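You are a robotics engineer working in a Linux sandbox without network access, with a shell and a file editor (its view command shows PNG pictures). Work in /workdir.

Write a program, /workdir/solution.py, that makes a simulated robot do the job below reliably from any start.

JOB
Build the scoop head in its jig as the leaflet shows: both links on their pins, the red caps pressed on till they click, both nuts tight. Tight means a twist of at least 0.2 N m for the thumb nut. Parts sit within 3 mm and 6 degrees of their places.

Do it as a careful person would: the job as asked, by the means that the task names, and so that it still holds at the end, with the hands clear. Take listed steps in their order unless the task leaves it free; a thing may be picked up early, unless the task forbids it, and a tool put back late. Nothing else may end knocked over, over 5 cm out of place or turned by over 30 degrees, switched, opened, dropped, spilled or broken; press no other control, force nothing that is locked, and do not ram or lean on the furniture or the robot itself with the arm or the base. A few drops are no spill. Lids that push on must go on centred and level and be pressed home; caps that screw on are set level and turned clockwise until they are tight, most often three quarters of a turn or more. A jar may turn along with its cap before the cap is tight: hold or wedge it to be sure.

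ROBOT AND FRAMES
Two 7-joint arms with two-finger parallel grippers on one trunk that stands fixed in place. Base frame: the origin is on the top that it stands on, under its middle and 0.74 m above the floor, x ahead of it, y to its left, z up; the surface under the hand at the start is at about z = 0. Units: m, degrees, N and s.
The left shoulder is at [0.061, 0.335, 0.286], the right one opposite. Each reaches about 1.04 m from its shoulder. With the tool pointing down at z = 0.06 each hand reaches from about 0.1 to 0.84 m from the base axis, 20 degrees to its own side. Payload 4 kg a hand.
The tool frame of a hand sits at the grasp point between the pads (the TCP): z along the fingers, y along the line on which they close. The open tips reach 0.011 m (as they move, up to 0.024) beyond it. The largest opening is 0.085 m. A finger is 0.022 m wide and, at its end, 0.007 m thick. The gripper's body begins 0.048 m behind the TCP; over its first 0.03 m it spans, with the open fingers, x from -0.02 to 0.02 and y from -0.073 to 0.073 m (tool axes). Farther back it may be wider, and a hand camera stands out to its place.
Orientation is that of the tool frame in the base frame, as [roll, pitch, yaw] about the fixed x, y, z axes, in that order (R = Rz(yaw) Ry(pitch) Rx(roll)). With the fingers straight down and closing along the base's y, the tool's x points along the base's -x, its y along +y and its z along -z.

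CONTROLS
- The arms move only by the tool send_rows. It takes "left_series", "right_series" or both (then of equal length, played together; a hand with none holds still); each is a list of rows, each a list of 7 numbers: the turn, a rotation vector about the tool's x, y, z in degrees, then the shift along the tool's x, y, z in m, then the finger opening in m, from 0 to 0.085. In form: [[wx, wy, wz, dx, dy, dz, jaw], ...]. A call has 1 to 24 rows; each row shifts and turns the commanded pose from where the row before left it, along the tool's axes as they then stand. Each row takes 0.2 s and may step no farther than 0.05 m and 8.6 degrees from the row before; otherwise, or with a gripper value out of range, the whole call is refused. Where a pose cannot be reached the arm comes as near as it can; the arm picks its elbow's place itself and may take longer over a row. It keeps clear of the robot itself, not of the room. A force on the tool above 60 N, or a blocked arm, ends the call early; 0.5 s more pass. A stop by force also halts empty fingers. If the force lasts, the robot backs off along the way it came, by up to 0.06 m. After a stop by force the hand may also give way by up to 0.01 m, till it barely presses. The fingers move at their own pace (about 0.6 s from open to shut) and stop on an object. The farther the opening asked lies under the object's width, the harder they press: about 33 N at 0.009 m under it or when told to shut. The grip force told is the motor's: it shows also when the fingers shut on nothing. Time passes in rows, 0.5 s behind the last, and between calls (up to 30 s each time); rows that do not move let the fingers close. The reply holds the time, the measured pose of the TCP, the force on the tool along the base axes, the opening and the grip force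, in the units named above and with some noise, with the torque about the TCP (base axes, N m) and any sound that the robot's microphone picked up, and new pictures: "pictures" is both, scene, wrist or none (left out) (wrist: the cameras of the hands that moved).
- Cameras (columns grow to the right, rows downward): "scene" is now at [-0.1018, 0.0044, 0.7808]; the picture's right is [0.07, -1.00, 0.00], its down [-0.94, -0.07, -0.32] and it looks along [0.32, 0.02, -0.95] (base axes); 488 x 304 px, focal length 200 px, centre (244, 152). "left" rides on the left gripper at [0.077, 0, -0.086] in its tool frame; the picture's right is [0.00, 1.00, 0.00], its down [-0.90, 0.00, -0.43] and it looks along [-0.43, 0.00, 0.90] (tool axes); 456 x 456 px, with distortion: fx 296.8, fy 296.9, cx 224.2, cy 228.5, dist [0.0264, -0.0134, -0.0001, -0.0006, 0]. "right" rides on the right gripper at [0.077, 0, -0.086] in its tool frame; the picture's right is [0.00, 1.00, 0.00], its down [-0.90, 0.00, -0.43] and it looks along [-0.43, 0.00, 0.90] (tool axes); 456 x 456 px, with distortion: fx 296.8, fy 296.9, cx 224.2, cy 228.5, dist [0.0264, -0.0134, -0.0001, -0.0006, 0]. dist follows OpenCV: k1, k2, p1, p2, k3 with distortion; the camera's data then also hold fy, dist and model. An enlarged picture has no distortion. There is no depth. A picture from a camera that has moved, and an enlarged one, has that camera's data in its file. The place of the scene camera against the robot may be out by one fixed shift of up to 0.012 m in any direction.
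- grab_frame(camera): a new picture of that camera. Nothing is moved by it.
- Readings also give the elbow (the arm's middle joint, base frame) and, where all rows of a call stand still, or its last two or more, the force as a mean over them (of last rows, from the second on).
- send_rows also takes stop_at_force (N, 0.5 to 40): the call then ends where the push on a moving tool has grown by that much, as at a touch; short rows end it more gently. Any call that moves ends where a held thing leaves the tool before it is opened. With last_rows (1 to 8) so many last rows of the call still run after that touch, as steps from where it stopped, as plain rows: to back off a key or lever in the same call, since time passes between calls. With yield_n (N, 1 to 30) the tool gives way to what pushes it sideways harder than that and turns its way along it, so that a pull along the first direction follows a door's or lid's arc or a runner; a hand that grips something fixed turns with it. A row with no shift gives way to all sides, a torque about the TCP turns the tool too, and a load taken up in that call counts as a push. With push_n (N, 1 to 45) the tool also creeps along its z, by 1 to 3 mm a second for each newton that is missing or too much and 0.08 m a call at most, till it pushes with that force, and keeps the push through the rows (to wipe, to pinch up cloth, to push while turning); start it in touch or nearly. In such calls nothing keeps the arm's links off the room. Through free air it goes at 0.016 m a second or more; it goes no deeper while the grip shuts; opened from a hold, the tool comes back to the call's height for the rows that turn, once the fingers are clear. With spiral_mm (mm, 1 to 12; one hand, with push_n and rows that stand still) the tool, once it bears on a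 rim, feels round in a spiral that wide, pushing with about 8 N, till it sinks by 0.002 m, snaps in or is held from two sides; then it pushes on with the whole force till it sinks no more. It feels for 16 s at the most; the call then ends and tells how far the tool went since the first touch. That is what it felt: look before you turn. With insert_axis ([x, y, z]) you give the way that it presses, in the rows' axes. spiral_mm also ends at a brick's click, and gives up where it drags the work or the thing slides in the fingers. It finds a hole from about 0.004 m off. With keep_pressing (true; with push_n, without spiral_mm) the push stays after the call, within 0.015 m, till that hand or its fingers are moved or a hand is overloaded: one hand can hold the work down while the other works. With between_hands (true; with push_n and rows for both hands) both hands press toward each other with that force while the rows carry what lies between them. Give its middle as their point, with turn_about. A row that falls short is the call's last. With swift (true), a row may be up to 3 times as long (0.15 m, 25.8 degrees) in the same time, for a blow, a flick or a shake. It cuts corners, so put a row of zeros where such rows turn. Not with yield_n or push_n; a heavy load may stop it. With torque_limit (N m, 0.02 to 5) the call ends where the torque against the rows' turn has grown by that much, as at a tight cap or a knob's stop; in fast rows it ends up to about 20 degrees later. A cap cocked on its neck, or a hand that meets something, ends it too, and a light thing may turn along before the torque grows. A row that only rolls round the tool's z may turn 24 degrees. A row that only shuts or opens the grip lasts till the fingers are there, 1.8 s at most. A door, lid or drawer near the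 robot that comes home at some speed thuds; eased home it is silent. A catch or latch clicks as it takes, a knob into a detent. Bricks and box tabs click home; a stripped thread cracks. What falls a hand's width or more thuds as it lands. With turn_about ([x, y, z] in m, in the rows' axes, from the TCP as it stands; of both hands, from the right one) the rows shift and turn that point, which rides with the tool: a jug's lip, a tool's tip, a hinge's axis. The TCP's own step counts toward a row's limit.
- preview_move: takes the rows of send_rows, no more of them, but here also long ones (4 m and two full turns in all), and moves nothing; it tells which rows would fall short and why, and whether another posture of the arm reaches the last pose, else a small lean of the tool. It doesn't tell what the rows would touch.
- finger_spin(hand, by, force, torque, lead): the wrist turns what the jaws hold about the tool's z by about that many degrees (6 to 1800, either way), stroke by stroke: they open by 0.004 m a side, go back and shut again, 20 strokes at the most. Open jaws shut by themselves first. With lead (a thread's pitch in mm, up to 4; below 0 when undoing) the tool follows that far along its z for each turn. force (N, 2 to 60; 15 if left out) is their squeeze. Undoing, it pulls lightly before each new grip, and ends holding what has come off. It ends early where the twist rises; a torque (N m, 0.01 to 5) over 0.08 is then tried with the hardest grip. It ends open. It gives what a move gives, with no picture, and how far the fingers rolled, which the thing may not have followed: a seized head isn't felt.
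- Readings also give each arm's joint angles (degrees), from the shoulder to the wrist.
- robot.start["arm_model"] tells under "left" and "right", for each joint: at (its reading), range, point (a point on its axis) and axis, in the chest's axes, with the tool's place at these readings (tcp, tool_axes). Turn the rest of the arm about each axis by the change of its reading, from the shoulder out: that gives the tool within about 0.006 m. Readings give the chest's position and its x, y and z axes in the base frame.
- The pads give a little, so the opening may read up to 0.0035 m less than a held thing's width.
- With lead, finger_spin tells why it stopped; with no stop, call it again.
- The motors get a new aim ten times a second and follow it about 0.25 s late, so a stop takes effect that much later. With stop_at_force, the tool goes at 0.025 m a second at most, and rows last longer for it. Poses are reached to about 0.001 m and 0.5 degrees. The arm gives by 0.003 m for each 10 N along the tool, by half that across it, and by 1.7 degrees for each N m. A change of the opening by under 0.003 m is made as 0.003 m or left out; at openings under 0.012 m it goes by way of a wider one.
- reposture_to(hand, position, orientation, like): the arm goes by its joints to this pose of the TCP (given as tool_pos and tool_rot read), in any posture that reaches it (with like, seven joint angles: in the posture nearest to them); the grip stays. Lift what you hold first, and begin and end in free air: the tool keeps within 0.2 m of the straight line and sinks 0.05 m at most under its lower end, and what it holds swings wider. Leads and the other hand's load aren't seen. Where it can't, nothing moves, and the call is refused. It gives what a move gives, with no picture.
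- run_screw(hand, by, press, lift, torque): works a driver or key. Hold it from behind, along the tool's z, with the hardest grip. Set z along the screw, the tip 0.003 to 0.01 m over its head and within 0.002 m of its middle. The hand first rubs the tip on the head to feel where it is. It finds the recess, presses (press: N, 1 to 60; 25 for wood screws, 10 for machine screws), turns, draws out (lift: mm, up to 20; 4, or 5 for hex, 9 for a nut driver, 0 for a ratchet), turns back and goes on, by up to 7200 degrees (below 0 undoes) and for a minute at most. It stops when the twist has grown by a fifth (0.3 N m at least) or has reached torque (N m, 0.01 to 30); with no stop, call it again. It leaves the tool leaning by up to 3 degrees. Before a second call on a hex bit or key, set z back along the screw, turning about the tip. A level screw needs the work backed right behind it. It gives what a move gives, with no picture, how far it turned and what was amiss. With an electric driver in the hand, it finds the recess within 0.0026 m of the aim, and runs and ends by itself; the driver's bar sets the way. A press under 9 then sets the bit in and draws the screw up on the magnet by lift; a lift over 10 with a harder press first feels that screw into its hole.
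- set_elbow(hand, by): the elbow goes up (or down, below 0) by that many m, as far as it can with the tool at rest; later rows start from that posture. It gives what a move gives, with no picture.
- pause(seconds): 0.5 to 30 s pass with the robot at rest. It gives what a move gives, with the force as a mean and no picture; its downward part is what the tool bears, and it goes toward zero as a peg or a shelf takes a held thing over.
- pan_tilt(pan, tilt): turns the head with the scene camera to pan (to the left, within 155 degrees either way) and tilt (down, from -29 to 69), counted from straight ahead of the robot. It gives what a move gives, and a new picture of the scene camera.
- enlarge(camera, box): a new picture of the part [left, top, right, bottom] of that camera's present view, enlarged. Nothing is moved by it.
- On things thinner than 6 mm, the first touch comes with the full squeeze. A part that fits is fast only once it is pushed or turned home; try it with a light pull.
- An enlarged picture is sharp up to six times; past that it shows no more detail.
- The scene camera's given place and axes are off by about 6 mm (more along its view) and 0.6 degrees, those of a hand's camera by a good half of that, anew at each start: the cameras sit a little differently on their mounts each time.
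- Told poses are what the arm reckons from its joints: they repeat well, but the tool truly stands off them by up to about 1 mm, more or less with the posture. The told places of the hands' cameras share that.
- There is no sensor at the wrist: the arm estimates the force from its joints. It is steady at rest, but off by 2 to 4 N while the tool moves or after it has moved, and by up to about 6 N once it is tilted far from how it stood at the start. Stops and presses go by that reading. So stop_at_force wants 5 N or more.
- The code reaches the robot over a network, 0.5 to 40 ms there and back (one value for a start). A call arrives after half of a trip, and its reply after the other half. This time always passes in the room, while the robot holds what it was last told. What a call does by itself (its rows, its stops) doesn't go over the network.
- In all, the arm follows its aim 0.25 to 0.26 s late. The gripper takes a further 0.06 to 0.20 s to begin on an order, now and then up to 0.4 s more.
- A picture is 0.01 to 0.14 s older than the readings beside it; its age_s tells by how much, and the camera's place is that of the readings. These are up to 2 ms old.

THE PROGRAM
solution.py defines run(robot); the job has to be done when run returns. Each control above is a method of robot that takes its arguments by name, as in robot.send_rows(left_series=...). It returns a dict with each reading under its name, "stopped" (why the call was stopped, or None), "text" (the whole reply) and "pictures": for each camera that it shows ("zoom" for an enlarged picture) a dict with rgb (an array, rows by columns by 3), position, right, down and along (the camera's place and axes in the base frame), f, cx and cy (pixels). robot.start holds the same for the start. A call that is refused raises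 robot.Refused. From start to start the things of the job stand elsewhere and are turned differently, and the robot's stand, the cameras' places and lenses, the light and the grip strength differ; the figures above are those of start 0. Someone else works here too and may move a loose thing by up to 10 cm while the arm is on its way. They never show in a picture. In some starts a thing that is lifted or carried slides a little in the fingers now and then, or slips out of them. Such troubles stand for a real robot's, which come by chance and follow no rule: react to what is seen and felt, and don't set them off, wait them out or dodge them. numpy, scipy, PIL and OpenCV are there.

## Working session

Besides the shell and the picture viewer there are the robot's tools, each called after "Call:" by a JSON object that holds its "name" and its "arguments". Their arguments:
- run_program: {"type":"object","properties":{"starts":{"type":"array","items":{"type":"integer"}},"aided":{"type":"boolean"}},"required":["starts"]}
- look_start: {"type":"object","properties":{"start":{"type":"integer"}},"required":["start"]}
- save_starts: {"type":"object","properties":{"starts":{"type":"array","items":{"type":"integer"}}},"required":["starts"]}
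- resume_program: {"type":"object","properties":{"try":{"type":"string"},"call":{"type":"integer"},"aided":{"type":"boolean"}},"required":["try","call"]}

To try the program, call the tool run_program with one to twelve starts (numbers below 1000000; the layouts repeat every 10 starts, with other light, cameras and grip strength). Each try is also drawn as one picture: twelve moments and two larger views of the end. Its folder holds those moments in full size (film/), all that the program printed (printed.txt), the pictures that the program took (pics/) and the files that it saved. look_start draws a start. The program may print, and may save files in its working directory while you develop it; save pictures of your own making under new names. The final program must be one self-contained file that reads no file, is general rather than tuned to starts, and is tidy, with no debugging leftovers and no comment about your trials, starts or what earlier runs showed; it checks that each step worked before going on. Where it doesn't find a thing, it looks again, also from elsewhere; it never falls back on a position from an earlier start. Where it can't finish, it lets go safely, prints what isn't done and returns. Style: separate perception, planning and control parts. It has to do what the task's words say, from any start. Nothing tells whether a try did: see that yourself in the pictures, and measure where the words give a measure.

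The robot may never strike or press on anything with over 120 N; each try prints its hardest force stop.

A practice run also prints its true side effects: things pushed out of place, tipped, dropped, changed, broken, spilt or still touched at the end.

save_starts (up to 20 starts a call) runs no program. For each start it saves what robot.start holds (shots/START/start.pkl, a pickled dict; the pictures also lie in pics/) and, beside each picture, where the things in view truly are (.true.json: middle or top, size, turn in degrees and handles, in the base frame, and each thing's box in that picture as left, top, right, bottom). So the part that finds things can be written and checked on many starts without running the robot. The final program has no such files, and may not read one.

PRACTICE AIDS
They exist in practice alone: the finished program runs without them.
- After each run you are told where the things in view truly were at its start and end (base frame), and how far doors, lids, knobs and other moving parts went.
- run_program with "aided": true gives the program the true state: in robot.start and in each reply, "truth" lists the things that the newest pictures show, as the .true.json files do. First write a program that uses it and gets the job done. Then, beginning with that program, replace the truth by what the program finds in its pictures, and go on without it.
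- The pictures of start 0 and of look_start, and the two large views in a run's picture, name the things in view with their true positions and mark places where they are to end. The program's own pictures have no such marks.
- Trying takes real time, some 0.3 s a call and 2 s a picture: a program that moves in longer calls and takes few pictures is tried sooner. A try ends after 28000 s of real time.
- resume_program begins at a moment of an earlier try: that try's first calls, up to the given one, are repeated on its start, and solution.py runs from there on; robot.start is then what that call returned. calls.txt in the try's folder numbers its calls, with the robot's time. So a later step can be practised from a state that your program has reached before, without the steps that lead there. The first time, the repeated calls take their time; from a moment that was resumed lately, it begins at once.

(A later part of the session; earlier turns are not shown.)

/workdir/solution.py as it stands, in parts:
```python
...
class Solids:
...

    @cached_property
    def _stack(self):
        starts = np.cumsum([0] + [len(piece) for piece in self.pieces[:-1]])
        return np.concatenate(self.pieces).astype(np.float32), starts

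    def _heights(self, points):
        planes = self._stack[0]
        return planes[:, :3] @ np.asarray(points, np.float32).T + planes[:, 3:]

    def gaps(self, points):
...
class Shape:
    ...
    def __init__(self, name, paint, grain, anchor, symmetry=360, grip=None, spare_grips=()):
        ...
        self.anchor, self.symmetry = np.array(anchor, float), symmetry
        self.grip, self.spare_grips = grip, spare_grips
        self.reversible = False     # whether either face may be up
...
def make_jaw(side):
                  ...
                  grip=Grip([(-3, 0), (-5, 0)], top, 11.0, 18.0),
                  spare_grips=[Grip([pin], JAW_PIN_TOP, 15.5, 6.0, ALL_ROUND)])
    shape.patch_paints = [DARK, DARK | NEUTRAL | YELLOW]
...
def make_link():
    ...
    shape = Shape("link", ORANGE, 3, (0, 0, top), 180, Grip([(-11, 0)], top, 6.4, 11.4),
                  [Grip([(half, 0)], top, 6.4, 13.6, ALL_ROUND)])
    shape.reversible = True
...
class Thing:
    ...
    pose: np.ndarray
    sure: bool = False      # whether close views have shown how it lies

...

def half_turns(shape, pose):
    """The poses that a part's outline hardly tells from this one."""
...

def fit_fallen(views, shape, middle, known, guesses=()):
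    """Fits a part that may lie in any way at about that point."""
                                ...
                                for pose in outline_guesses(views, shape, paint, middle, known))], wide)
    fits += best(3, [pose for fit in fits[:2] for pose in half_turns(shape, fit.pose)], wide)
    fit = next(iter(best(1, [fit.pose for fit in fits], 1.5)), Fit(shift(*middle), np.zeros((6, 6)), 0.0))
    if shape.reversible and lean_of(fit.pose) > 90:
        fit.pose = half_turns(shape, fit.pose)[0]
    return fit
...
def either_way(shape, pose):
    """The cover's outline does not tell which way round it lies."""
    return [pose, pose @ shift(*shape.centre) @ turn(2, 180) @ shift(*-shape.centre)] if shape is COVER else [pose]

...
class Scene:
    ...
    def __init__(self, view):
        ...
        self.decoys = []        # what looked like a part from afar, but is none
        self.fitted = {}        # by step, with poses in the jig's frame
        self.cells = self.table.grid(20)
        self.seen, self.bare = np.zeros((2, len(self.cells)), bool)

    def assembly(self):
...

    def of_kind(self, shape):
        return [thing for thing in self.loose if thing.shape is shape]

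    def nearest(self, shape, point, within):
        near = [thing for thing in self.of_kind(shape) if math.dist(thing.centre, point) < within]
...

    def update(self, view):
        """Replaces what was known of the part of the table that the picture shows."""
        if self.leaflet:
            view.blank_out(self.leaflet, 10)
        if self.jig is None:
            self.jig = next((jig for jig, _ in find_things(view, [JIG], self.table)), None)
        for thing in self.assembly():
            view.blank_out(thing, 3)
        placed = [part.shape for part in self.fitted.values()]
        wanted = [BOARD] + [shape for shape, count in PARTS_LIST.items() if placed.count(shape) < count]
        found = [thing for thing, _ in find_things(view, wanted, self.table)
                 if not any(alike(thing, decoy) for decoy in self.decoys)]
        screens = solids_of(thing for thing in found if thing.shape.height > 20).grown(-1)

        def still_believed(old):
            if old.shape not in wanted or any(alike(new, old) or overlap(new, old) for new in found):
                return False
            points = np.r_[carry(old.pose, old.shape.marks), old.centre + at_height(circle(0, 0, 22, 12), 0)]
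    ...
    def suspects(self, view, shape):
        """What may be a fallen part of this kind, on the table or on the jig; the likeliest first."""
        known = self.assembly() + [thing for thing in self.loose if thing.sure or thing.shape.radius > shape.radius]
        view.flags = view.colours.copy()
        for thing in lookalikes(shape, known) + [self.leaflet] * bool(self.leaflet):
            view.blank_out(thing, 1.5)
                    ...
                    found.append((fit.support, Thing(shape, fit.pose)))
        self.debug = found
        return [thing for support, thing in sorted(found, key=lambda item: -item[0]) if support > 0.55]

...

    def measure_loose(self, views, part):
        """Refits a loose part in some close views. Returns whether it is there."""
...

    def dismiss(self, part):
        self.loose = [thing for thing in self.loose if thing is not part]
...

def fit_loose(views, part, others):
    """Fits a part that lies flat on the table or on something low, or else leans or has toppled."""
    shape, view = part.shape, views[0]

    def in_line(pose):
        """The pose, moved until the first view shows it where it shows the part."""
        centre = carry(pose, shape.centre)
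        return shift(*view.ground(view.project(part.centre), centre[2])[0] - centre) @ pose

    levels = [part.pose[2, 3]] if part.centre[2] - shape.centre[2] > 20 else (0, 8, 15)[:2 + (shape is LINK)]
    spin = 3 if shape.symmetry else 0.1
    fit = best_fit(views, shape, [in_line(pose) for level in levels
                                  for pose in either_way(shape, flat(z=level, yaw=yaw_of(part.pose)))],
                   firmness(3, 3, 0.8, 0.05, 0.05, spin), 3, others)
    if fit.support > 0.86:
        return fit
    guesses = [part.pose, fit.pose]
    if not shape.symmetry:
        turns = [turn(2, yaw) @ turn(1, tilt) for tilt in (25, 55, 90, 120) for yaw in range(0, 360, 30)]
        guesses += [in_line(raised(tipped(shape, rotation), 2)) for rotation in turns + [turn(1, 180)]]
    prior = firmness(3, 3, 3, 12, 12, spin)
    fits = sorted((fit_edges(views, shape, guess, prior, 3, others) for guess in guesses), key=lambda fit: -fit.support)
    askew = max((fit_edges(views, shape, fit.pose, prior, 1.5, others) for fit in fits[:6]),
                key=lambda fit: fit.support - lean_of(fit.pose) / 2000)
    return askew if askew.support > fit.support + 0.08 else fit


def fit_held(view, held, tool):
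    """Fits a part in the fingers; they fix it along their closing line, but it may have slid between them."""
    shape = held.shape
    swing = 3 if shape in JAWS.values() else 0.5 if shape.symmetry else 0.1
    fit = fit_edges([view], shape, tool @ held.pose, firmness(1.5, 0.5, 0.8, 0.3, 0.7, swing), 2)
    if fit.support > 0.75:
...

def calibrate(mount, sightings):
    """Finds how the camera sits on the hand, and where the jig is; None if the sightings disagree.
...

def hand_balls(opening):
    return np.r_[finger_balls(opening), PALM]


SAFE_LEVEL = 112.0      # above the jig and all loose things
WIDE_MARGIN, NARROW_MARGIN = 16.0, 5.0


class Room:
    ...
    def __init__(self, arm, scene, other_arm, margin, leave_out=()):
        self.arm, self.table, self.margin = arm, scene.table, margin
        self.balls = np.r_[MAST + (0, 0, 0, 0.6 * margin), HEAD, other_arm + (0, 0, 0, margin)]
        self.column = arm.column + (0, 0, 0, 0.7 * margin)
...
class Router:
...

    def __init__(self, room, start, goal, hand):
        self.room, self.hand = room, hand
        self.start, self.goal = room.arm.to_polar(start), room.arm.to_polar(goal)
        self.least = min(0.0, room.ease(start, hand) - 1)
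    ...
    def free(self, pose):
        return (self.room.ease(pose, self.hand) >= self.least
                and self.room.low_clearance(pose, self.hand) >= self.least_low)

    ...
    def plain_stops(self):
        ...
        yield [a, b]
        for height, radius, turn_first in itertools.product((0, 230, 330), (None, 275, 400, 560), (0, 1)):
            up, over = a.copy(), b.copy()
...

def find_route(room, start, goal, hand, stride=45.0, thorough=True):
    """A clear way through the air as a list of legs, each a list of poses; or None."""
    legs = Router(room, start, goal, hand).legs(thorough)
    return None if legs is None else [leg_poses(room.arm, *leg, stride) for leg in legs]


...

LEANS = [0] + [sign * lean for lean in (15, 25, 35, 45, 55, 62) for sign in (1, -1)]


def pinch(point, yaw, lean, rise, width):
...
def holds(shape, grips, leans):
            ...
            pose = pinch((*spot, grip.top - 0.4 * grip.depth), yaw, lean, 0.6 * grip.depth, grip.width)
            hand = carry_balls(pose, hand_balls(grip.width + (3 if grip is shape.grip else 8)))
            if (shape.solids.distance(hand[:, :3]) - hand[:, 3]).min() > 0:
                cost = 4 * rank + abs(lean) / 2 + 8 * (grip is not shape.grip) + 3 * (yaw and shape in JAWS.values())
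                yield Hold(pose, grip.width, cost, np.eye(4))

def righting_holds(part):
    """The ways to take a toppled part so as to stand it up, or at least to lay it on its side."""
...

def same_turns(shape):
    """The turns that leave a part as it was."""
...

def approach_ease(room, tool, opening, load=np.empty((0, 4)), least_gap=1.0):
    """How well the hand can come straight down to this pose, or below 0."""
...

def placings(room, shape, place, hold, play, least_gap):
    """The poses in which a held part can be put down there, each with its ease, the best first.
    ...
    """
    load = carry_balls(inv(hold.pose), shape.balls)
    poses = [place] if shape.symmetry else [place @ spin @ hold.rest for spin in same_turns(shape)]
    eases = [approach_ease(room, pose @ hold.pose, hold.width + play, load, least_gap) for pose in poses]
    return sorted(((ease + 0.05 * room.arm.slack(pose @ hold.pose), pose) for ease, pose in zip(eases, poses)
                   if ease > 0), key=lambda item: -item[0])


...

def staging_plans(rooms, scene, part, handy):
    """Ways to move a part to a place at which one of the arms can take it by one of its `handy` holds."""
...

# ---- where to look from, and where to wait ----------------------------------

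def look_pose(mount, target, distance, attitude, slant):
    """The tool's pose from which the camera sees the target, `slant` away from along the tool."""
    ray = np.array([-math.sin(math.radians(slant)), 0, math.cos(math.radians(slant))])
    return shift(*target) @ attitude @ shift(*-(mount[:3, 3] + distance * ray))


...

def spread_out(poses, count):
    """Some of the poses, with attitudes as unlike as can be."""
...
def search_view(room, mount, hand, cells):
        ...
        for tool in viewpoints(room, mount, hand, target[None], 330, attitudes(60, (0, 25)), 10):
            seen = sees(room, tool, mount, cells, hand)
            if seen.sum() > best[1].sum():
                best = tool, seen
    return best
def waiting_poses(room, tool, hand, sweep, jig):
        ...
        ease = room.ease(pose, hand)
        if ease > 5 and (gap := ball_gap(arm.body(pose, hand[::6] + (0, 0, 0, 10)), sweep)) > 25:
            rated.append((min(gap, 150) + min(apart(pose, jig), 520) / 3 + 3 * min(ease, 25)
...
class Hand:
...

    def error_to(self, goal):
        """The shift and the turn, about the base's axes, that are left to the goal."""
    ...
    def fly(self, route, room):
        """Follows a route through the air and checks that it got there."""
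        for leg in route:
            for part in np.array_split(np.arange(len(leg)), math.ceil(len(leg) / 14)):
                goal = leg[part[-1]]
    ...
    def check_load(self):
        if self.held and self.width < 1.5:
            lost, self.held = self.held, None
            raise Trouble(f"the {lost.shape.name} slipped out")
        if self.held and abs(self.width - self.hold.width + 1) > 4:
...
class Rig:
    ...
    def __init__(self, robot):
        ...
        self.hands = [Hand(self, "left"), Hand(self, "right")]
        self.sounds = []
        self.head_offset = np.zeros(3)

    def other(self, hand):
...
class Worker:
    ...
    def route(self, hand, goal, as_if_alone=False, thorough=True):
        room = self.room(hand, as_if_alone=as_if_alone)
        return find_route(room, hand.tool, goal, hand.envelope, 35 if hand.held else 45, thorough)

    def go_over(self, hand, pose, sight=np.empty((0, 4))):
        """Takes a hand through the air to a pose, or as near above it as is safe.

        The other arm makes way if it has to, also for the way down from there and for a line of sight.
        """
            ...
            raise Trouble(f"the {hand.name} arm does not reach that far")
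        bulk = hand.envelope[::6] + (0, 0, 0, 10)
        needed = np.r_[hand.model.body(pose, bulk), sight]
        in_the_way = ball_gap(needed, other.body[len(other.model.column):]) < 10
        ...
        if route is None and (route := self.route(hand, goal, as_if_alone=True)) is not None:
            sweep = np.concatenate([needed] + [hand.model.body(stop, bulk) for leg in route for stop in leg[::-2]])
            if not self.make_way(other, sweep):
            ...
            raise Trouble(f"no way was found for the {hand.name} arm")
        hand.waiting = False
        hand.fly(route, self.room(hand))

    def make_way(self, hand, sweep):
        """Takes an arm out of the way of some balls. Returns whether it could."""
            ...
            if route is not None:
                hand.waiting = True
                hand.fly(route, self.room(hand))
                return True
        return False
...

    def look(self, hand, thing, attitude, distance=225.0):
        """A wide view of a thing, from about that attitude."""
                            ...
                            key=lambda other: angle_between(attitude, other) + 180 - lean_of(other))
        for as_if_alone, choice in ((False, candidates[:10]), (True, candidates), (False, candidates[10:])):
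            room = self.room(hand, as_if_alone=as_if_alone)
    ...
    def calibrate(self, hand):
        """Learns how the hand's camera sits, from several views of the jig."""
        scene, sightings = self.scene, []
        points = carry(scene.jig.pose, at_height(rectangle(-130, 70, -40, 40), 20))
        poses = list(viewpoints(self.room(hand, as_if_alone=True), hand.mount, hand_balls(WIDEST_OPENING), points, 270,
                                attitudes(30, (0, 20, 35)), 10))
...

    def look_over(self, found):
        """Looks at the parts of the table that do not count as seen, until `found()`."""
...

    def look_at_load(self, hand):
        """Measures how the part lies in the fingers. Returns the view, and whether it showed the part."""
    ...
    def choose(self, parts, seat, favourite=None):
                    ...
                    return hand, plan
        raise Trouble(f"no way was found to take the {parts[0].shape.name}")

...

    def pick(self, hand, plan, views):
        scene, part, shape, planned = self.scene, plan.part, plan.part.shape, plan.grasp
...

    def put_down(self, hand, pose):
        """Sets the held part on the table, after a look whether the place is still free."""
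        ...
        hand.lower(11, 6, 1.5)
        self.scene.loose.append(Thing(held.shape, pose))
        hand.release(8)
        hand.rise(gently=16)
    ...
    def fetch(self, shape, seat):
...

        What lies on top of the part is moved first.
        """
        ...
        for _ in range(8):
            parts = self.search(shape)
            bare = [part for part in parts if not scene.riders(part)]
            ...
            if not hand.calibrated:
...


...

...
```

```bash
cd /workdir/dev; cp -r ../src src_mid; cat > _e.py <<'EOF'
from ed import *
# ---------------- models
sub('20','''                  spare_grips=[Grip([pin], JAW_PIN_TOP, 15.5, 6.0, ALL_ROUND)])''',
'''                  spare_grips=[Grip([pin], JAW_PIN_TOP, 15.5, 6.0, ALL_ROUND),
                               Grip([(44, side * 9.1)], top, 11.0, 45.0)])''')
sub('20','''                  [Grip([(half, 0)], top, 6.4, 13.6, ALL_ROUND)])''',
'''                  [Grip([(half, 0)], top, 6.4, 13.6, ALL_ROUND), Grip([(-half, 0)], top, 6.4, 13.6)])''')
sub('20','''    @cached_property
    def centre(self):
        return (self.corners''','''    @cached_property
    def half_turns(self):
        """Half turns about its middle, round its x, y and z axis; its outline hardly tells them apart."""
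        middle = (self.painted_corners.min(0) + self.painted_corners.max(0)) / 2
        return [shift(*middle) @ turn(axis, 180) @ shift(*-middle) for axis in range(3)]

    @cached_property
    def centre(self):
        return (self.corners''')
sub('20','''    sure: bool = False      # whether close views have shown how it lies''','''    sure: bool = False      # whether it is known which way up it lies''')
sub('20','''        self.grip, self.spare_grips = grip, spare_grips''','''        self.grip, self.grips = grip, [grip, *spare_grips]''')
# ---------------- perception
cut('30','def half_turns(shape, pose):','def fit_fallen','''def colours_fit(view, thing, others):
    """Whether a thing's colours, however it lies, show where it is not hidden."""
    points = carry(thing.pose, thing.shape.marks)
    flags = view.flags_at(points, view.colours)
    flags = flags[(flags != BLOCKED) & ~others.hide(view.eye, points)]
    return len(flags) < 0.3 * len(points) or (flags & np.bitwise_or.reduce(thing.shape.patch_paints) > 0).mean() > 0.6


''')
sub('30','''[pose for fit in fits[:2] for pose in half_turns(shape, fit.pose)]''','''[fit.pose @ half for fit in fits[:2] for half in shape.half_turns]''')
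sub('30','''half_turns(shape, fit.pose)[0]''','''fit.pose @ shape.half_turns[0]''')
sub('30','''[pose, pose @ shift(*shape.centre) @ turn(2, 180) @ shift(*-shape.centre)] if''','''[pose, pose @ shape.half_turns[2]] if''')
sub('30','''        self.fitted = {}        # by step, with poses in the jig's frame
''','''        self.fitted = {}        # by step, with poses in the jig's frame
        self.astray = set()     # the kinds of which a part may lie anywhere and in any way
        self.misses = []        # the poses in which a hand failed to take a part
''')
sub('30','''    def nearest(self, shape''','''    def lacking(self, shape):
        """How many parts of this kind are not in the jig yet."""
        return PARTS_LIST[shape] - sum(part.shape is shape for part in self.fitted.values())

    def knows(self, shape):
        """Whether the search for this kind is over; if a part went astray, all have to be accounted for."""
        if shape in self.astray:
            return sum(part.sure for part in self.of_kind(shape)) >= self.lacking(shape)
        return bool(self.jig if shape is JIG else self.of_kind(shape))

    def lose(self, part):
        """Notes that a part has fallen from there."""
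        self.astray.add(part.shape)
        self.seen &= np.hypot(*(self.cells - part.centre)[:, :2].T) > 350

    def spots(self):
        """For each cell, a point just above whatever is known to stand there."""
        solids, spots = solids_of(self.assembly() + self.loose), self.cells + (0, 0, 8)
        for _ in range(12):
            spots[solids.distance(spots) < 4, 2] += 8
        return spots

    def nearest(self, shape''')
sub('30','''    def update(self, view):''','''    def on_jig(self, part):
        return self.jig.solids.distance([(*part.centre[:2], 5)])[0] < 0

    def update(self, view):''')
cut('30','''        for thing in self.assembly():
            view.blank_out(thing, 3)''','''        found = [thing for thing, _ in find_things(view, wanted''','''        kept = [thing for thing in self.loose if thing.sure and colours_fit(
            view, thing, solids_of(self.surroundings(thing) + self.backdrop()).grown(-1))]
        for thing in self.assembly() + kept:
            view.blank_out(thing, 3)
        wanted = [BOARD, *filter(self.lacking, PARTS_LIST)]
''')
sub('30','''        if self.leaflet:
            view.blank_out(self.leaflet, 10)
''','''        for thing in self.backdrop():
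            view.blank_out(thing, 10)
''')
sub('30','''    def of_kind(self, shape):''','''    def backdrop(self):
        return [self.leaflet] if self.leaflet else []

    def of_kind(self, shape):''')
sub('30','''                 if not any(alike(thing, decoy) for decoy in self.decoys)]
        screens''','''                 if not any(alike(thing, other) for other in self.decoys) and not any(
                     overlap(thing, other) for other in kept)]
        screens''')
sub('30','''            if old.shape not in wanted or any(alike(new, old) or overlap(new, old) for new in found):
                return False''','''            if old.sure or old.shape not in wanted or any(alike(new, old) or overlap(new, old) for new in found):
                return old in kept''')
sub('30','''        known = self.assembly() + [thing for thing in self.loose if thing.sure or thing.shape.radius > shape.radius]
''','''        known = self.assembly() + [thing for thing in self.loose if thing.sure or thing.shape is not shape
                                   and thing.shape.radius > shape.radius - 1]
''')
sub('30','''lookalikes(shape, known) + [self.leaflet] * bool(self.leaflet):''','''lookalikes(shape, known) + self.backdrop():''')
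sub('30','''        self.debug = found
''','')
cut('30','''    def measure_loose(self, views, part):''','''    def dismiss(self''','''    def measure_loose(self, views, part, least):
        """Refits a loose part in some close views. Returns whether that share of its edges shows."""
        fit = fit_loose(views, part, solids_of(self.surroundings(part)).grown(-1))
        if fit.support > least:
            part.pose = fit.pose
            self.loose = [thing for thing in self.loose if thing is not part] + [part]
        return fit.support > least

    def measure_fallen(self, views, part):
        """Refits what may be a part, however it lies. Returns how well it fits; 0 if it is something else."""
        known = self.surroundings(part)
        fit, others = fit_fallen(views, part.shape, part.centre, known, [part.pose]), solids_of(known).grown(-1)
        part.pose = fit.pose
        rivals = [thing for thing in self.loose if thing.shape is not part.shape and overlap(thing, part)]
        if (2 * sum(colours_fit(view, part, others) for view in views) < len(views)
                or any(fit_loose(views, rival, Solids()).support > max(0.8, fit.support - 0.1) for rival in rivals)):
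            return 0.0
        return fit.support

    def confirm(self, part):
        part.sure = True
        self.loose = [thing for thing in self.loose if not overlap(thing, part)
                      and thing is not part and (thing.sure or not alike(thing, part))] + [part]

''')
cut('30','''def fit_loose(views, part, others):''','''def calibrate(mount''','''def fit_loose(views, part, others):
    """Fits a part that lies as it is known to, or else flat on the table or on something low."""
    shape, view = part.shape, views[0]
    spin = 3 if shape.symmetry else 0.1
    if part.sure:
        return fit_edges(views, shape.fallen, part.pose, firmness(2, 2, 2, 2, 2, spin), 3, others)

    def in_line(pose):
        """The pose, moved until the first view shows it where it shows the part."""
        centre = carry(pose, shape.centre)
        return shift(*view.ground(view.project(part.centre), centre[2])[0] - centre) @ pose

    guesses = [in_line(pose) for level in (0, 8, 15)[:2 + (shape is LINK)]
               for pose in either_way(shape, flat(z=level, yaw=yaw_of(part.pose)))]
    return best_fit(views, shape, guesses, firmness(3, 3, 0.8, 0.05, 0.05, spin), 3, others)


def fit_held(view, held, tool):
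    """Fits a part in the fingers; they fix it along their closing line, but it may have slid between them."""
    shape = held.shape if lean_of(held.pose) > 110 else held.shape.fallen
    swing = 3 if held.shape in JAWS.values() else 0.5 if shape.symmetry else 0.1
    axes = np.kron(np.eye(2), held.pose[:3, :3])
    fit = fit_edges([view], shape, tool @ held.pose, axes.T @ firmness(1.5, 0.5, 0.8, 0.3, 0.7, swing) @ axes, 2)
    if fit.support > 0.75:
        return fit
    slides = itertools.product((-5, 0, 5), (-3, 0, 4), (-8, 0, 8))
    guesses = [tool @ shift(x, 0, z + 20) @ turn(1, tilt) @ shift(z=-20) @ held.pose for x, z, tilt in slides]
    slid = best_fit([view], shape, guesses, axes.T @ firmness(3, 0.5, 2, 0.3, 4, 2 * swing) @ axes, 3)
    return slid if slid.support > fit.support + 0.12 else fit


''')

# ---------------- planning
sub('50','''        self.arm, self.table, self.margin = arm, scene.table, margin
''','''        self.arm, self.table, self.misses, self.margin = arm, scene.table, scene.misses, margin
''')
sub('50','''    def __init__(self, room, start, goal, hand):
        self.room, self.hand = room, hand
''','''    def __init__(self, room, start, goal, hand, inset):
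        self.room, self.hand = room, hand
        self.least_inset = min(inset, *room.table.inset([start[:3, 3], goal[:3, 3]]) - 15)
''')
sub('50','''        return (self.room.ease(pose, self.hand) >= self.least
''','''        return (self.room.table.inset(pose[:3, 3]) >= self.least_inset and self.room.ease(pose, self.hand) >= self.least
''')
sub('50','''itertools.product((0, 230, 330), (None''','''itertools.product((0, 175, 230, 330), (None''')
sub('50','''def find_route(room, start, goal, hand, stride=45.0, thorough=True):
    """A clear way through the air as a list of legs, each a list of poses; or None."""
    legs = Router(room, start, goal, hand).legs(thorough)
    return None if legs is None else [leg_poses(room.arm, *leg, stride) for leg in legs]
''','''def find_route(room, start, goal, hand, loaded, thorough=True):
    """A clear way through the air as a list of legs, each a list of poses; or None.

    A load is carried slowly and, if that can be done, well inside the table's edge.
    """
    legs = Router(room, start, goal, hand, 80).legs(False) if loaded else None
    if legs is None:
        legs = Router(room, start, goal, hand, -np.inf).legs(thorough)
    return None if legs is None else [leg_poses(room.arm, *leg, 35 if loaded else 45) for leg in legs]


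def way_up(room, start, hand):
    """A pose beside this one and a pose in free air above that, clear of anything overhead; or None."""
    least = min(0.0, room.ease(start, hand) - 1)
    for aside in np.concatenate([[(0, 0)]] + [circle(0, 0, reach, 12) for reach in (15, 30, 50, 80, 120)]):
        out = shift(*aside) @ start
        top = lifted(out, hand)
        slide = [shift(*aside * share) @ start for share in (0.2, 0.4, 0.6, 0.8, 1) if aside.any()]
        climb = [raised(out, by) for by in np.linspace(0, top[2, 3] - out[2, 3], 7)]
        if (all(room.ease(pose, hand) >= least for pose in climb[::-1] + slide)
                and all(room.low_clearance(pose, hand) > 2 for pose in slide + climb * bool(slide))):
            return out, top
    return None


# ---- how to hold a part, and where to take it -------------------------------
''')
cut('50','''def righting_holds(part):''','''def same_turns''','''def clamps(shape):
    """Where the fingers can shut on a part however it lies: a point, their closing line and the width."""
    for grip in shape.grips:
        for (x, y), side in itertools.product(grip.spots * (grip.yaws == ACROSS), (1, -1)[:1 + bool(shape.symmetry)]):
            for z in {round(grip.top - 4.5), round(grip.top / 2), round(min(grip.top / 2, 6))}:
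                yield (x, y, z), (0, side, 0), grip.width
            for edge in (1, -1) * bool(shape.symmetry):
                yield (x, y + edge * (grip.width / 2 - 5), grip.top / 2), (0, 0, side), grip.top


def clear_of(shape, pose, openings):
    """Whether the hand, at this pose in a part's frame, can open that far without touching the part."""
    hand = carry_balls(pose, np.concatenate([PALM, *map(finger_balls, openings)]))
    return (shape.solids.distance(hand[:, :3]) - hand[:, 3]).min() > 0


def rest_for(part, pose, width):
    """How to put down a toppled part that is held like that, and the cost of it; or None.

    It is stood up if it can be. Else a round part is laid on its side, and any other stays as it was.
    """
    shape = part.shape
    for tilt in (0,) if shape.symmetry else (0, 90, -90):
        rest = tipped(shape, turn(1, tilt))
        lean, fall = 180 - lean_of(rest @ pose), max(0.0, 0.5 - lowest(rest @ pose, finger_balls(width)))
        if lean < 57 and lowest(rest @ pose, PALM) > 22 and fall < 7:
            return raised(rest, fall), lean ** 2 / 200 + fall + 35 * bool(tilt)
    if shape.symmetry:
        return tipped(shape, shift(*shape.centre - part.centre) @ part.pose), 35
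    return None


def righting_holds(part):
    """The ways to take a toppled part."""
    shape = part.shape
    floor = max(0.0, carry(part.pose, shape.corners)[:, 2].min())
    for (point, line, width), lean, depth in itertools.product(clamps(shape), LEANS, (6, 3)):
        x, y, z = part.pose[:3, :3] @ line
        if abs(z) > 0.6:
            continue
        roll = math.degrees(math.asin(z))
        frame = flat(*carry(part.pose, point), math.degrees(math.atan2(-x, y))) @ turn(0, roll)
        fingers = np.r_[finger_balls(width), finger_balls(width + 12)]
        rise = depth + min(0.0, lowest(frame @ pinch((0, 0, 0), 0, lean, depth, width), fingers) - floor - 1.5)
        pose = inv(part.pose) @ frame @ pinch((0, 0, 0), 0, lean, rise, width)
        if rise > depth - 4.5 > -2 and rise > 1.5 and clear_of(shape, pose, (width + 3, width + HANDOVER_PLAY)):
            if ending := rest_for(part, pose, width):
                cost = (lean ** 2 + 3 * roll ** 2) / 200 + 2 * (6 - rise) + math.dist(point, shape.centre) / 10
                yield Hold(pose, width, cost + ending[1], ending[0])


''')
sub('50','rise > depth - 4.5 > -2 and rise > 1.5','rise > 1.5')
sub('50','''            hand = carry_balls(pose, hand_balls(grip.width + (3 if grip is shape.grip else 8)))
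            if (shape.solids.distance(hand[:, :3]) - hand[:, 3]).min() > 0:
''','''            if clear_of(shape, pose, [grip.width + (3 if grip is shape.grip else 8)]):
''')
sub('50','''for sign in (1, -1)]
''','''for sign in (1, -1)]
HANDOVER_PLAY, STAND_OFF = 16.0, shift(z=-70)
''')
cut('50','''def approach_ease(''','''def placings(''','''def landing_ease(room, tool, opening, least_gap):
    """How well the hand can come down the last few centimetres to this pose, or below 0."""
    hand = hand_balls(opening)
    ease = room.ease(tool, hand)
    if ease < 0:
        return ease
    return min(ease, 15, 5 * (min(room.low_clearance(raised(tool, by), hand) for by in (0, 8, 20, 40)) - least_gap))


@dataclass(eq=False)
class Plan:
    """A part, the arm that takes it and how, and the pose that the part is to be given."""
    part: Thing
    arm: ArmModel
    spin: np.ndarray
    hold: Hold
    opening: float
    merit: float = 0.0
    goal: np.ndarray = None
    direct: bool = True     # whether the goal is the seat, or a better place to take the part from
    onward: Hold = None     # how the other hand takes the part over, if the goal is in the air

    @property
    def grasp(self):
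        return self.part.pose @ self.spin @ self.hold.pose

    @property
    def hover(self):
        """The pose above the grasp with the fingertips just clear of the part."""
        top = carry(self.part.pose, self.part.shape.corners)[:, 2].max()
        return lifted(self.grasp, finger_balls(self.opening), top + 10)

    @property
    def delivery(self):
        return self.goal @ self.hold.pose


def grasp_ease(room, plan):
    """How well the hand can get to its grasp, from above or else from the side; or below 0."""
    hand = hand_balls(plan.opening)
    ease = landing_ease(room, plan.grasp, plan.opening, 1.0)
    if ease <= 0:
        return ease
    overhead = room.ease(lifted(plan.grasp, hand), hand)
    if overhead > 0:
        return min(ease, overhead)
    return ease / 10 if room.ease(plan.hover, hand) > 0 and way_up(room, plan.hover, hand) else -1.0


def grasps(room, part, ways, spins=None):
    """The plans with which this arm can take a part where it lies, by one of these holds."""
    for hold, spin in itertools.product(ways, spins or same_turns(part.shape)):
        for play in (12, 6):
            plan = Plan(part, room.arm, spin, hold, hold.width + play)
            if (ease := grasp_ease(room, plan)) > 0:
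                misses = sum(math.dist(miss[:3, 3], plan.grasp[:3, 3]) < 8 and angle_between(miss, plan.grasp) < 20
                             for miss in room.misses)
                yield replace(plan, merit=ease - hold.cost + play / 2 - 15 * misses)
                break


def all_grasps(room, part):
    """All plans with which this arm can take a part, however it lies."""
    shape = part.shape
    if not part.toppled:
        yield from grasps(room, part, holds(shape, shape.grips, LEANS))
        return
    level = turn(2, 0 if shape.symmetry else math.degrees(math.atan2(part.pose[2, 1], part.pose[2, 0])))
    for spin, flip in itertools.product(same_turns(shape)[::2], [np.eye(4), shape.half_turns[0]][:1 + shape.reversible]):
        spin = level @ spin @ flip
        yield from grasps(room, part, righting_holds(Thing(shape, part.pose @ spin)), [spin])


''')
sub('50','''    load = carry_balls(inv(hold.pose), shape.balls)
    poses = [place] if shape.symmetry else [place @ spin @ hold.rest for spin in same_turns(shape)]
    eases = [approach_ease(room, pose @ hold.pose, hold.width + play, load, least_gap) for pose in poses]
    return sorted(((ease + 0.05 * room.arm.slack(pose @ hold.pose), pose) for ease, pose in zip(eases, poses)
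                   if ease > 0), key=lambda item: -item[0])
''','''    hand, found = np.r_[hand_balls(hold.width + play), carry_balls(inv(hold.pose), shape.balls)], []
    for spin in same_turns(shape)[:1 if shape.symmetry else None]:
        pose = place @ spin @ hold.rest
        tool = pose @ hold.pose
        ease = room.ease(lifted(tool, hand), hand)
        if ease > 0 and (ease := min(ease, landing_ease(room, tool, hold.width + play, least_gap))) > 0:
            found.append((ease + 0.05 * room.arm.slack(tool), pose))
    return sorted(found, key=lambda item: -item[0])
''')
cut('50','''def staging_plans(''','''# ---- where to look from''','''def meetings(giver, taker, shape, hold):
    """Upright holds by which the taker can get a part from the giver, each with a pose in the air for that."""
    def sweep(way):
        return np.concatenate([carry_balls(way.pose @ shift(z=-back), hand_balls(way.width + HANDOVER_PLAY))
                               for back in (0, 20, 40)])

    def ease(pose, onward):
        sides = [(room, pose @ way.pose @ off, hand_balls(way.width + HANDOVER_PLAY))
                 for room, way in ((giver, hold), (taker, onward)) for off in (np.eye(4), STAND_OFF)]
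        slack = min(room.arm.slack(tool) for room, tool, _ in sides)
        if slack < 10:
            return slack - 10
        limbs = ball_gap(*(room.arm.limb_balls(tool) for room, tool, _ in sides[::2]))
        return min(slack, limbs - 60, *(room.clearance(tool, hand) for room, tool, hand in sides))

    x, y, _ = taker.arm.shoulder - giver.arm.shoulder
    frames = [flat(ahead, 0, 230, math.degrees(math.atan2(y, x)) + yaw) @ turn(1, pitch) @ turn(0, roll)
              for ahead, yaw, pitch, roll in itertools.product((280, 400, 520), (0, 30, -30), (0, 25, -25), ALL_ROUND)]
    grips = [grip for grip in shape.grips if grip.yaws == ACROSS]
    for onward in sorted(holds(shape, grips, LEANS[:9]), key=lambda onward: onward.cost):
        balls = sweep(onward)
        if ball_gap(sweep(hold), balls) > 8 and (shape.solids.distance(balls[:, :3]) - balls[:, 3]).min() > 2:
            facing = np.eye(4)
            facing[:3, :3] = Rotation.align_vectors([(1, 0, 0)], [(hold.pose - onward.pose)[:3, 2]])[0].as_matrix()
            poses = [frame @ facing @ shift(*-(hold.pose + onward.pose)[:3, 3] / 2) for frame in frames]
            eases = [ease(pose, onward) for pose in poses]
            if max(eases) > 5:
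                yield onward, poses[np.argmax(eases)]


def staging_plans(rooms, scene, part, handy):
    """Ways to move a part to a place at which one of the arms can take it by one of its `handy` holds."""
    shape = part.shape
    options = [(room, plan) for room in rooms
               for plan in sorted(all_grasps(room, part), key=lambda plan: -plan.merit)[:4]]

    def good_place(pose):
        return any(plan.merit > 18 for room, best in zip(rooms, handy)
                   for plan in grasps(room, Thing(shape, pose), [replace(hold, cost=0) for hold in best[:2]]))

    def can_go_on(thing):
        return not thing.toppled or any(lean_of(plan.hold.rest) < 1 for room in rooms for plan in all_grasps(room, thing))

    near = (2 * scene.jig.centre + part.centre) / 3
    places = list(itertools.islice(filter(good_place, free_poses(scene, part, near)), 40)) if options else []
    for room, plan in options:
        if shape.symmetry and lean_of(plan.hold.rest) > 1:
            for onward, goal in itertools.islice(meetings(room, rooms[room is rooms[0]], shape, plan.hold), 1):
                yield replace(plan, goal=goal, direct=False, onward=onward)
            continue
        goals = (next((goal for ease, goal in placings(room, shape, place, plan.hold, 8, 4)
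                       if ease > 5 and can_go_on(Thing(shape, goal))), None) for place in places)
        for goal in itertools.islice((goal for goal in goals if goal is not None), 2):
            yield replace(plan, goal=goal, direct=False)


def can_carry(room, plan):
    """Whether the hand gets to the part, up with it and over to the goal."""
    hand = np.r_[hand_balls(plan.hold.width), carry_balls(inv(plan.hold.pose), plan.part.shape.balls)]
    way = way_up(room, plan.hover, hand_balls(plan.opening)) and way_up(room, raised(plan.grasp, 8), hand)
    return way is not None and find_route(room, way[-1], lifted(plan.delivery, hand), hand, False) is not None


''')
sub('50','''            seen = sees(room, tool, mount, cells, hand)
            if seen''','''            seen = sees(room, tool, mount, cells, hand)
            seen[seen] = ~room.low.hide((tool @ mount)[:3, 3], cells[seen])
            if seen''')
sub('50','''def look_pose(mount, target, distance, attitude, slant):
    """The tool's pose from which the camera sees the target, `slant` away from along the tool."""
    ray = np.array([-math.sin(math.radians(slant)), 0, math.cos(math.radians(slant))])
    return shift(*target) @ attitude @ shift(*-(mount[:3, 3] + distance * ray))
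''','''def sight_line(slant):
    """A direction in the tool's frame in which the camera looks past the fingers."""
    return turn(1, -slant)[:3, 2]


def look_pose(mount, target, distance, attitude, slant):
    """The tool's pose from which the camera sees the target, `slant` away from along the tool."""
    return shift(*target) @ attitude @ shift(*-(mount[:3, 3] + distance * sight_line(slant)))
''')
sub('50','''def spread_out(poses''','''def look_attitudes(wish, earlier):
    """Attitudes to look from: near the wished one and upright, but across the earlier lines of sight."""
    def cost(attitude):
        cosines = [carry(attitude, sight_line(15)) @ ray / np.linalg.norm(ray) for ray in earlier]
        spread = math.degrees(math.acos(min(1.0, max([0.7] + cosines))))
        return angle_between(wish, attitude) / (1 + len(earlier)) + 180 - lean_of(attitude) - 4 * spread

    return sorted([shift(*-wish[:3, 3]) @ wish, *attitudes(30, (0, 20, 40))], key=cost)


def spread_out(poses''')

# ---------------- control
sub('60','''            lost, self.held = self.held, None
            raise Trouble(f"the {lost.shape.name} slipped out")''','''            self.rig.dropped.append(self.load)
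            self.held = None
            raise Trouble(f"the {self.rig.dropped[-1].shape.name} slipped out")''')
sub('60','''        self.sounds = []
''','''        self.sounds = []
        self.dropped = []       # the parts that slipped out, each where that was noticed
''')

# ---------------- job
sub('70','''hand.envelope, 35 if hand.held else 45, thorough)''','''hand.envelope, bool(hand.held), thorough)''')
cut('70','''    def look(self, hand, thing''','''        for as_if_alone, choice''','''    def look(self, hand, thing, attitude, distance=225.0, earlier=()):
        """A wide view of a thing, from about that attitude, but from another side than the earlier views."""
        points = carry(thing.pose, thing.shape.marks[::5])
        candidates = look_attitudes(attitude, [thing.centre - view.eye for view in earlier])
''')
cut('70','''    def look_over(self, found):''','''    def look_at_load(''','''    def examine(self, hand, part):
        """Finds out from three sides whether this is a part, and how it lies. Returns the views."""
        scene, views = self.scene, []
        for _ in range(5):
            scene.update(self.look(hand, part, hand.tool, earlier=views))
            views = views[-2:] + [hand.picture(part.centre, part.shape.radius + 25)]
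            support = scene.measure_fallen(views, part)
            if support < 0.45:
                break
            if len(views) == 3 and support > 0.65:
                scene.confirm(part)
                return views
        scene.dismiss(part)
        raise Trouble(f"the {part.shape.name} is not where it seemed to be")

    def survey(self, view, shape):
        """Takes in a view. If a part of this kind is astray, examines whatever may be it."""
        scene = self.scene
        scene.update(view)
        if shape not in scene.astray:
            return
        for part in [part for part in scene.of_kind(shape) if not part.sure] + scene.suspects(view, shape):
            for hand in sorted(self.rig.hands, key=lambda hand: math.dist(hand.model.shoulder, part.centre)):
                if not scene.knows(shape) and not scene.settled(part):
                    with suppress(Trouble):
                        self.calibrate(hand)
                        self.examine(hand, part)
            if not part.sure and not scene.knows(shape) and not scene.settled(part):
                scene.dismiss(part)

    def look_over(self, shape):
        """Looks at the parts of the table that do not count as seen, until this kind is found."""
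        scene = self.scene
        bare_ground = scene.backdrop() + scene.assembly()[:shape not in scene.astray]
        scene.seen |= solids_of(bare_ground).distance(scene.cells + (0, 0, 5)) < 10
        while not scene.knows(shape) and not scene.seen.all():
            cells = np.flatnonzero(~scene.seen)
            spots = scene.spots()[cells]
            options = [(hand, *search_view(self.room(hand, as_if_alone=True), hand.mount, hand.outline, spots))
                       for hand in self.rig.hands]
            hand, pose, seen = max(options, key=lambda option: option[2].sum())
            if seen.sum() < 3:
                break
            scene.seen[cells[seen]] = True
            with suppress(Trouble):
                self.go_over(hand, pose, beads((pose @ hand.mount)[:3, 3], spots[seen].mean(0), 50))
                self.survey(hand.picture(), shape)

    def search(self, shape):
        """Finds things of this kind: where none has looked yet, where the table is not bare, and at last anywhere."""
        scene = self.scene
        while self.rig.dropped:
            scene.lose(self.rig.dropped.pop())
        for attempt in range(4):
            if scene.knows(shape):
                break
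            if attempt > 1:
                scene.decoys.clear()
                scene.astray |= {shape} - {JIG}
            if attempt or shape in scene.astray:
                self.survey(self.rig.overview(), shape)
            if attempt:
                scene.seen &= scene.bare & (attempt < 3)
            self.look_over(shape)
        if not (scene.jig if shape is JIG else scene.of_kind(shape)):
            raise GiveUp(f"the {shape.name} is nowhere to be seen")

    def look_at_part(self, hand, plan):
        """Finds the plan's part again from close by. Returns it, and the views that show how it lies."""
        scene, part = self.scene, plan.part
        for _ in range(3):
            scene.update(self.look(hand, part, plan.grasp))
            before, part = part, scene.nearest(part.shape, part.centre, 150) or part
            if math.dist(part.centre, before.centre) < 50:
                break
        if not part.sure and part.shape not in scene.astray:
            views = [hand.picture(part.centre, part.shape.radius + 14)]
            if scene.measure_loose(views, part, 0.8):
                return part, views
        return part, self.examine(hand, part)

''')
sub('70','''        """Learns how the hand's camera sits, from several views of the jig."""
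''','''        """Learns how the hand's camera sits, from several views of the jig."""
        if hand.calibrated:
            return
''')
sub('70','''            if not hand.calibrated:
                self.calibrate(hand)
''','''            self.calibrate(hand)
''')
sub('30','''    def confirm(self, part):''','''    def settled(self, part):
        """Whether this finding has been examined already."""
        return (any(alike(part, decoy) for decoy in self.decoys)
                or any(thing.sure and math.dist(thing.centre, part.centre) < 0.8 * thing.shape.radius
                       for thing in self.of_kind(part.shape)))

    def confirm(self, part):''')
sub('70','''        raise Trouble(f"no way was found to take the {parts[0].shape.name}")''','''        self.scene.astray.add(parts[0].shape)
        raise Trouble(f"no way was found to take the {parts[0].shape.name}")''')
cut('70','''    def pick(self, hand, plan, views):''','''    def put_down(''','''    def close_on(self, hand, plan, views):
        """From just above the part, looks at it once more, goes down and grips it."""
        scene, part, planned = self.scene, plan.part, plan.grasp
        view, least = hand.picture(part.centre, part.shape.radius + 12), 0.5 if part.sure else 0.6
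        if not (scene.measure_loose([view], part, least) and scene.measure_loose([view] + views, part, least)
                and math.dist(plan.grasp[:3, 3], planned[:3, 3]) < 9 and angle_between(plan.grasp, planned) < 12):
            raise Trouble(f"the {part.shape.name} does not lie as it did")
        hand.align(plan.hover)
        if hand.lower(hand.tool[2, 3] - plan.grasp[2, 3], 8):
            raise Trouble(f"the fingers met something at the {part.shape.name}")
        hand.take(part.shape, plan.hold, plan.grasp)
        scene.loose.remove(part)

    def pick(self, hand, plan, views):
        grasp, hover, hand.opening = plan.grasp, plan.hover, plan.opening
        way_in = way_up(self.room(hand, [plan.part], True), hover, hand_balls(plan.opening))
        beside = way_in[0] if way_in else hover
        self.go_over(hand, beside, hand.model.body(grasp, bulk(hand.envelope)))
        hand.via([beside, hover], 20)
        try:
            self.close_on(hand, plan, views)
        except Trouble:
            self.scene.misses.append(grasp)
            hand.via([hover, beside], 6)
            raise
        hand.line(raised(hand.tool, 8), 4)
        hand.via(way_up(self.room(hand), hand.tool, hand.outline) or [], 15)
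        hand.rise()
        hand.check_load()

    def hand_over(self, giver, plan):
        """Passes the held part to the other hand in the air, which can then put it down the right way up."""
        taker, shape = self.rig.other(giver), plan.part.shape
        self.go_over(giver, plan.delivery)
        self.look_at_load(giver)
        grasp, taker.opening = giver.load.pose @ plan.onward.pose, plan.onward.width + HANDOVER_PLAY
        route = self.route(taker, grasp @ STAND_OFF)
        if route is None:
            raise Trouble(f"the hands found no way to pass the {shape.name}")
        taker.fly(route, self.room(taker))
        giver.check_load()
        try:
            if taker.line(grasp, 10, stop_at_force=10)["stopped"]:
                raise Trouble(f"the fingers met something at the {shape.name}")
            taker.take(shape, plan.onward, grasp)
            giver.release(HANDOVER_PLAY)
        finally:
            idle = giver if taker.held else taker
            idle.line(idle.tool @ STAND_OFF, 10)
        self.lay_aside(taker)
        if taker.held:
            raise Trouble(f"no place was found for the {shape.name}")

''')
sub('70','''        bulk = hand.envelope[::6] + (0, 0, 0, 10)
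        needed = np.r_[hand.model.body(pose, bulk), sight]''','''        outline = bulk(hand.envelope)
        needed = np.r_[hand.model.body(pose, outline), also]''')
sub('70','''[hand.model.body(stop, bulk) for leg''','''[hand.model.body(stop, outline) for leg''')
sub('70','''    def go_over(self, hand, pose, sight=np.empty((0, 4))):''','''    def go_over(self, hand, pose, also=np.empty((0, 4))):''')
sub('70','''also for the way down from there and for a line of sight.''','''also for the way down from there and for some balls, such as a line of sight.''')
sub('70','''        The other arm makes way if it has to, also for the way down from there and for some balls, such as a line of sight.''','''        The other arm makes way if it has to, also for the way down and for a line of sight, given as balls.''')
sub('50','''arm.body(pose, hand[::6] + (0, 0, 0, 10))''','''arm.body(pose, bulk(hand))''')
sub('40','''def hand_balls(opening):
    return np.r_[finger_balls(opening), PALM]''','''def hand_balls(opening):
    return np.r_[finger_balls(opening), PALM]


def bulk(balls):
    """A coarser and wider outline."""
    return balls[::6] + (0, 0, 0, 10)''')
sub('70','''        self.scene.loose.append(Thing(held.shape, pose))
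''','''        self.scene.loose.append(Thing(held.shape, pose, lean_of(pose) > 1 or held.shape in self.scene.astray))
''')
sub('70','''            parts = self.search(shape)
''','''            self.search(shape)
            parts = [part for part in scene.of_kind(shape) if scene.on_jig(part)] or scene.of_kind(shape)
''')
sub('70','''                if plan.direct:
                    return hand, plan
                self.put_down(hand, plan.goal)
''','''                if plan.direct:
                    return hand, plan
                if plan.onward:
                    self.hand_over(hand, plan)
                else:
                    self.put_down(hand, plan.goal)
''')
sub('70','''            if height > 0:
                scene.loose.append(Thing(part.shape, raised(scene.jig.pose @ part.pose, height)))
''','''            stray = Thing(part.shape, raised(scene.jig.pose @ part.pose, max(height, 0)))
            scene.lose(stray)
            scene.loose.append(stray)
''')
sub('70','''        What lies on top of the part is moved first.''','''        A part that has fallen on the jig is taken first, and what lies on top of a part is moved before it.''')
sub('60','''    def error_to(self, goal):''','''    def via(self, poses, stride):
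        """Goes in straight lines through some poses."""
        for pose in poses:
            if abs(self.error_to(pose)).max() > 1.5:
                self.line(pose, stride)

    def error_to(self, goal):''')
sub('60','''        """Follows a route through the air and checks that it got there."""
''','''        """Follows a route through the air and checks that it got there."""
        self.waiting = False
''')
sub('70','''        hand.waiting = False
        hand.fly(route''','''        hand.fly(route''')
sub('70','''                hand.waiting = True
                hand.fly(route, self.room(hand))
''','''                hand.fly(route, self.room(hand))
                hand.waiting = True
''')
EOF
python3 _e.py && python3 build.py && grep -n "spare_grips\|approach_ease\|\.leaflet" ../solution.py
```

```text
217:    def __init__(self, name, paint, grain, anchor, symmetry=360, grip=None, spare_grips=()):
220:        self.grip, self.grips = grip, [grip, *spare_grips]
393:                  spare_grips=[Grip([pin], JAW_PIN_TOP, 15.5, 6.0, ALL_ROUND),
436:                  spare_grips=[Grip([(-98, 0)], top, 7.0, 26.2), Grip([(0, 0)], top, 7.0, 38.2),
496:                  spare_grips=[Grip([(-40, 0), (-120, 0), (-12, 0)], top, 6.4, 45.8)])
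1134:        self.leaflet = find_leaflet(view, self.table)
1150:        return [self.leaflet] if self.leaflet else []
1183:        for thing in filter(None, [self.table, self.leaflet, *self.loose, *self.decoys]):
1465:        if scene.leaflet:
1466:            behind = carry(inv(scene.table.pose), carry(scene.leaflet.pose, (0, 1000, 0)))
1470:            self.tall = scene.leaflet.solids.grown(margin) + wall.moved(scene.table.pose @ facing)
```

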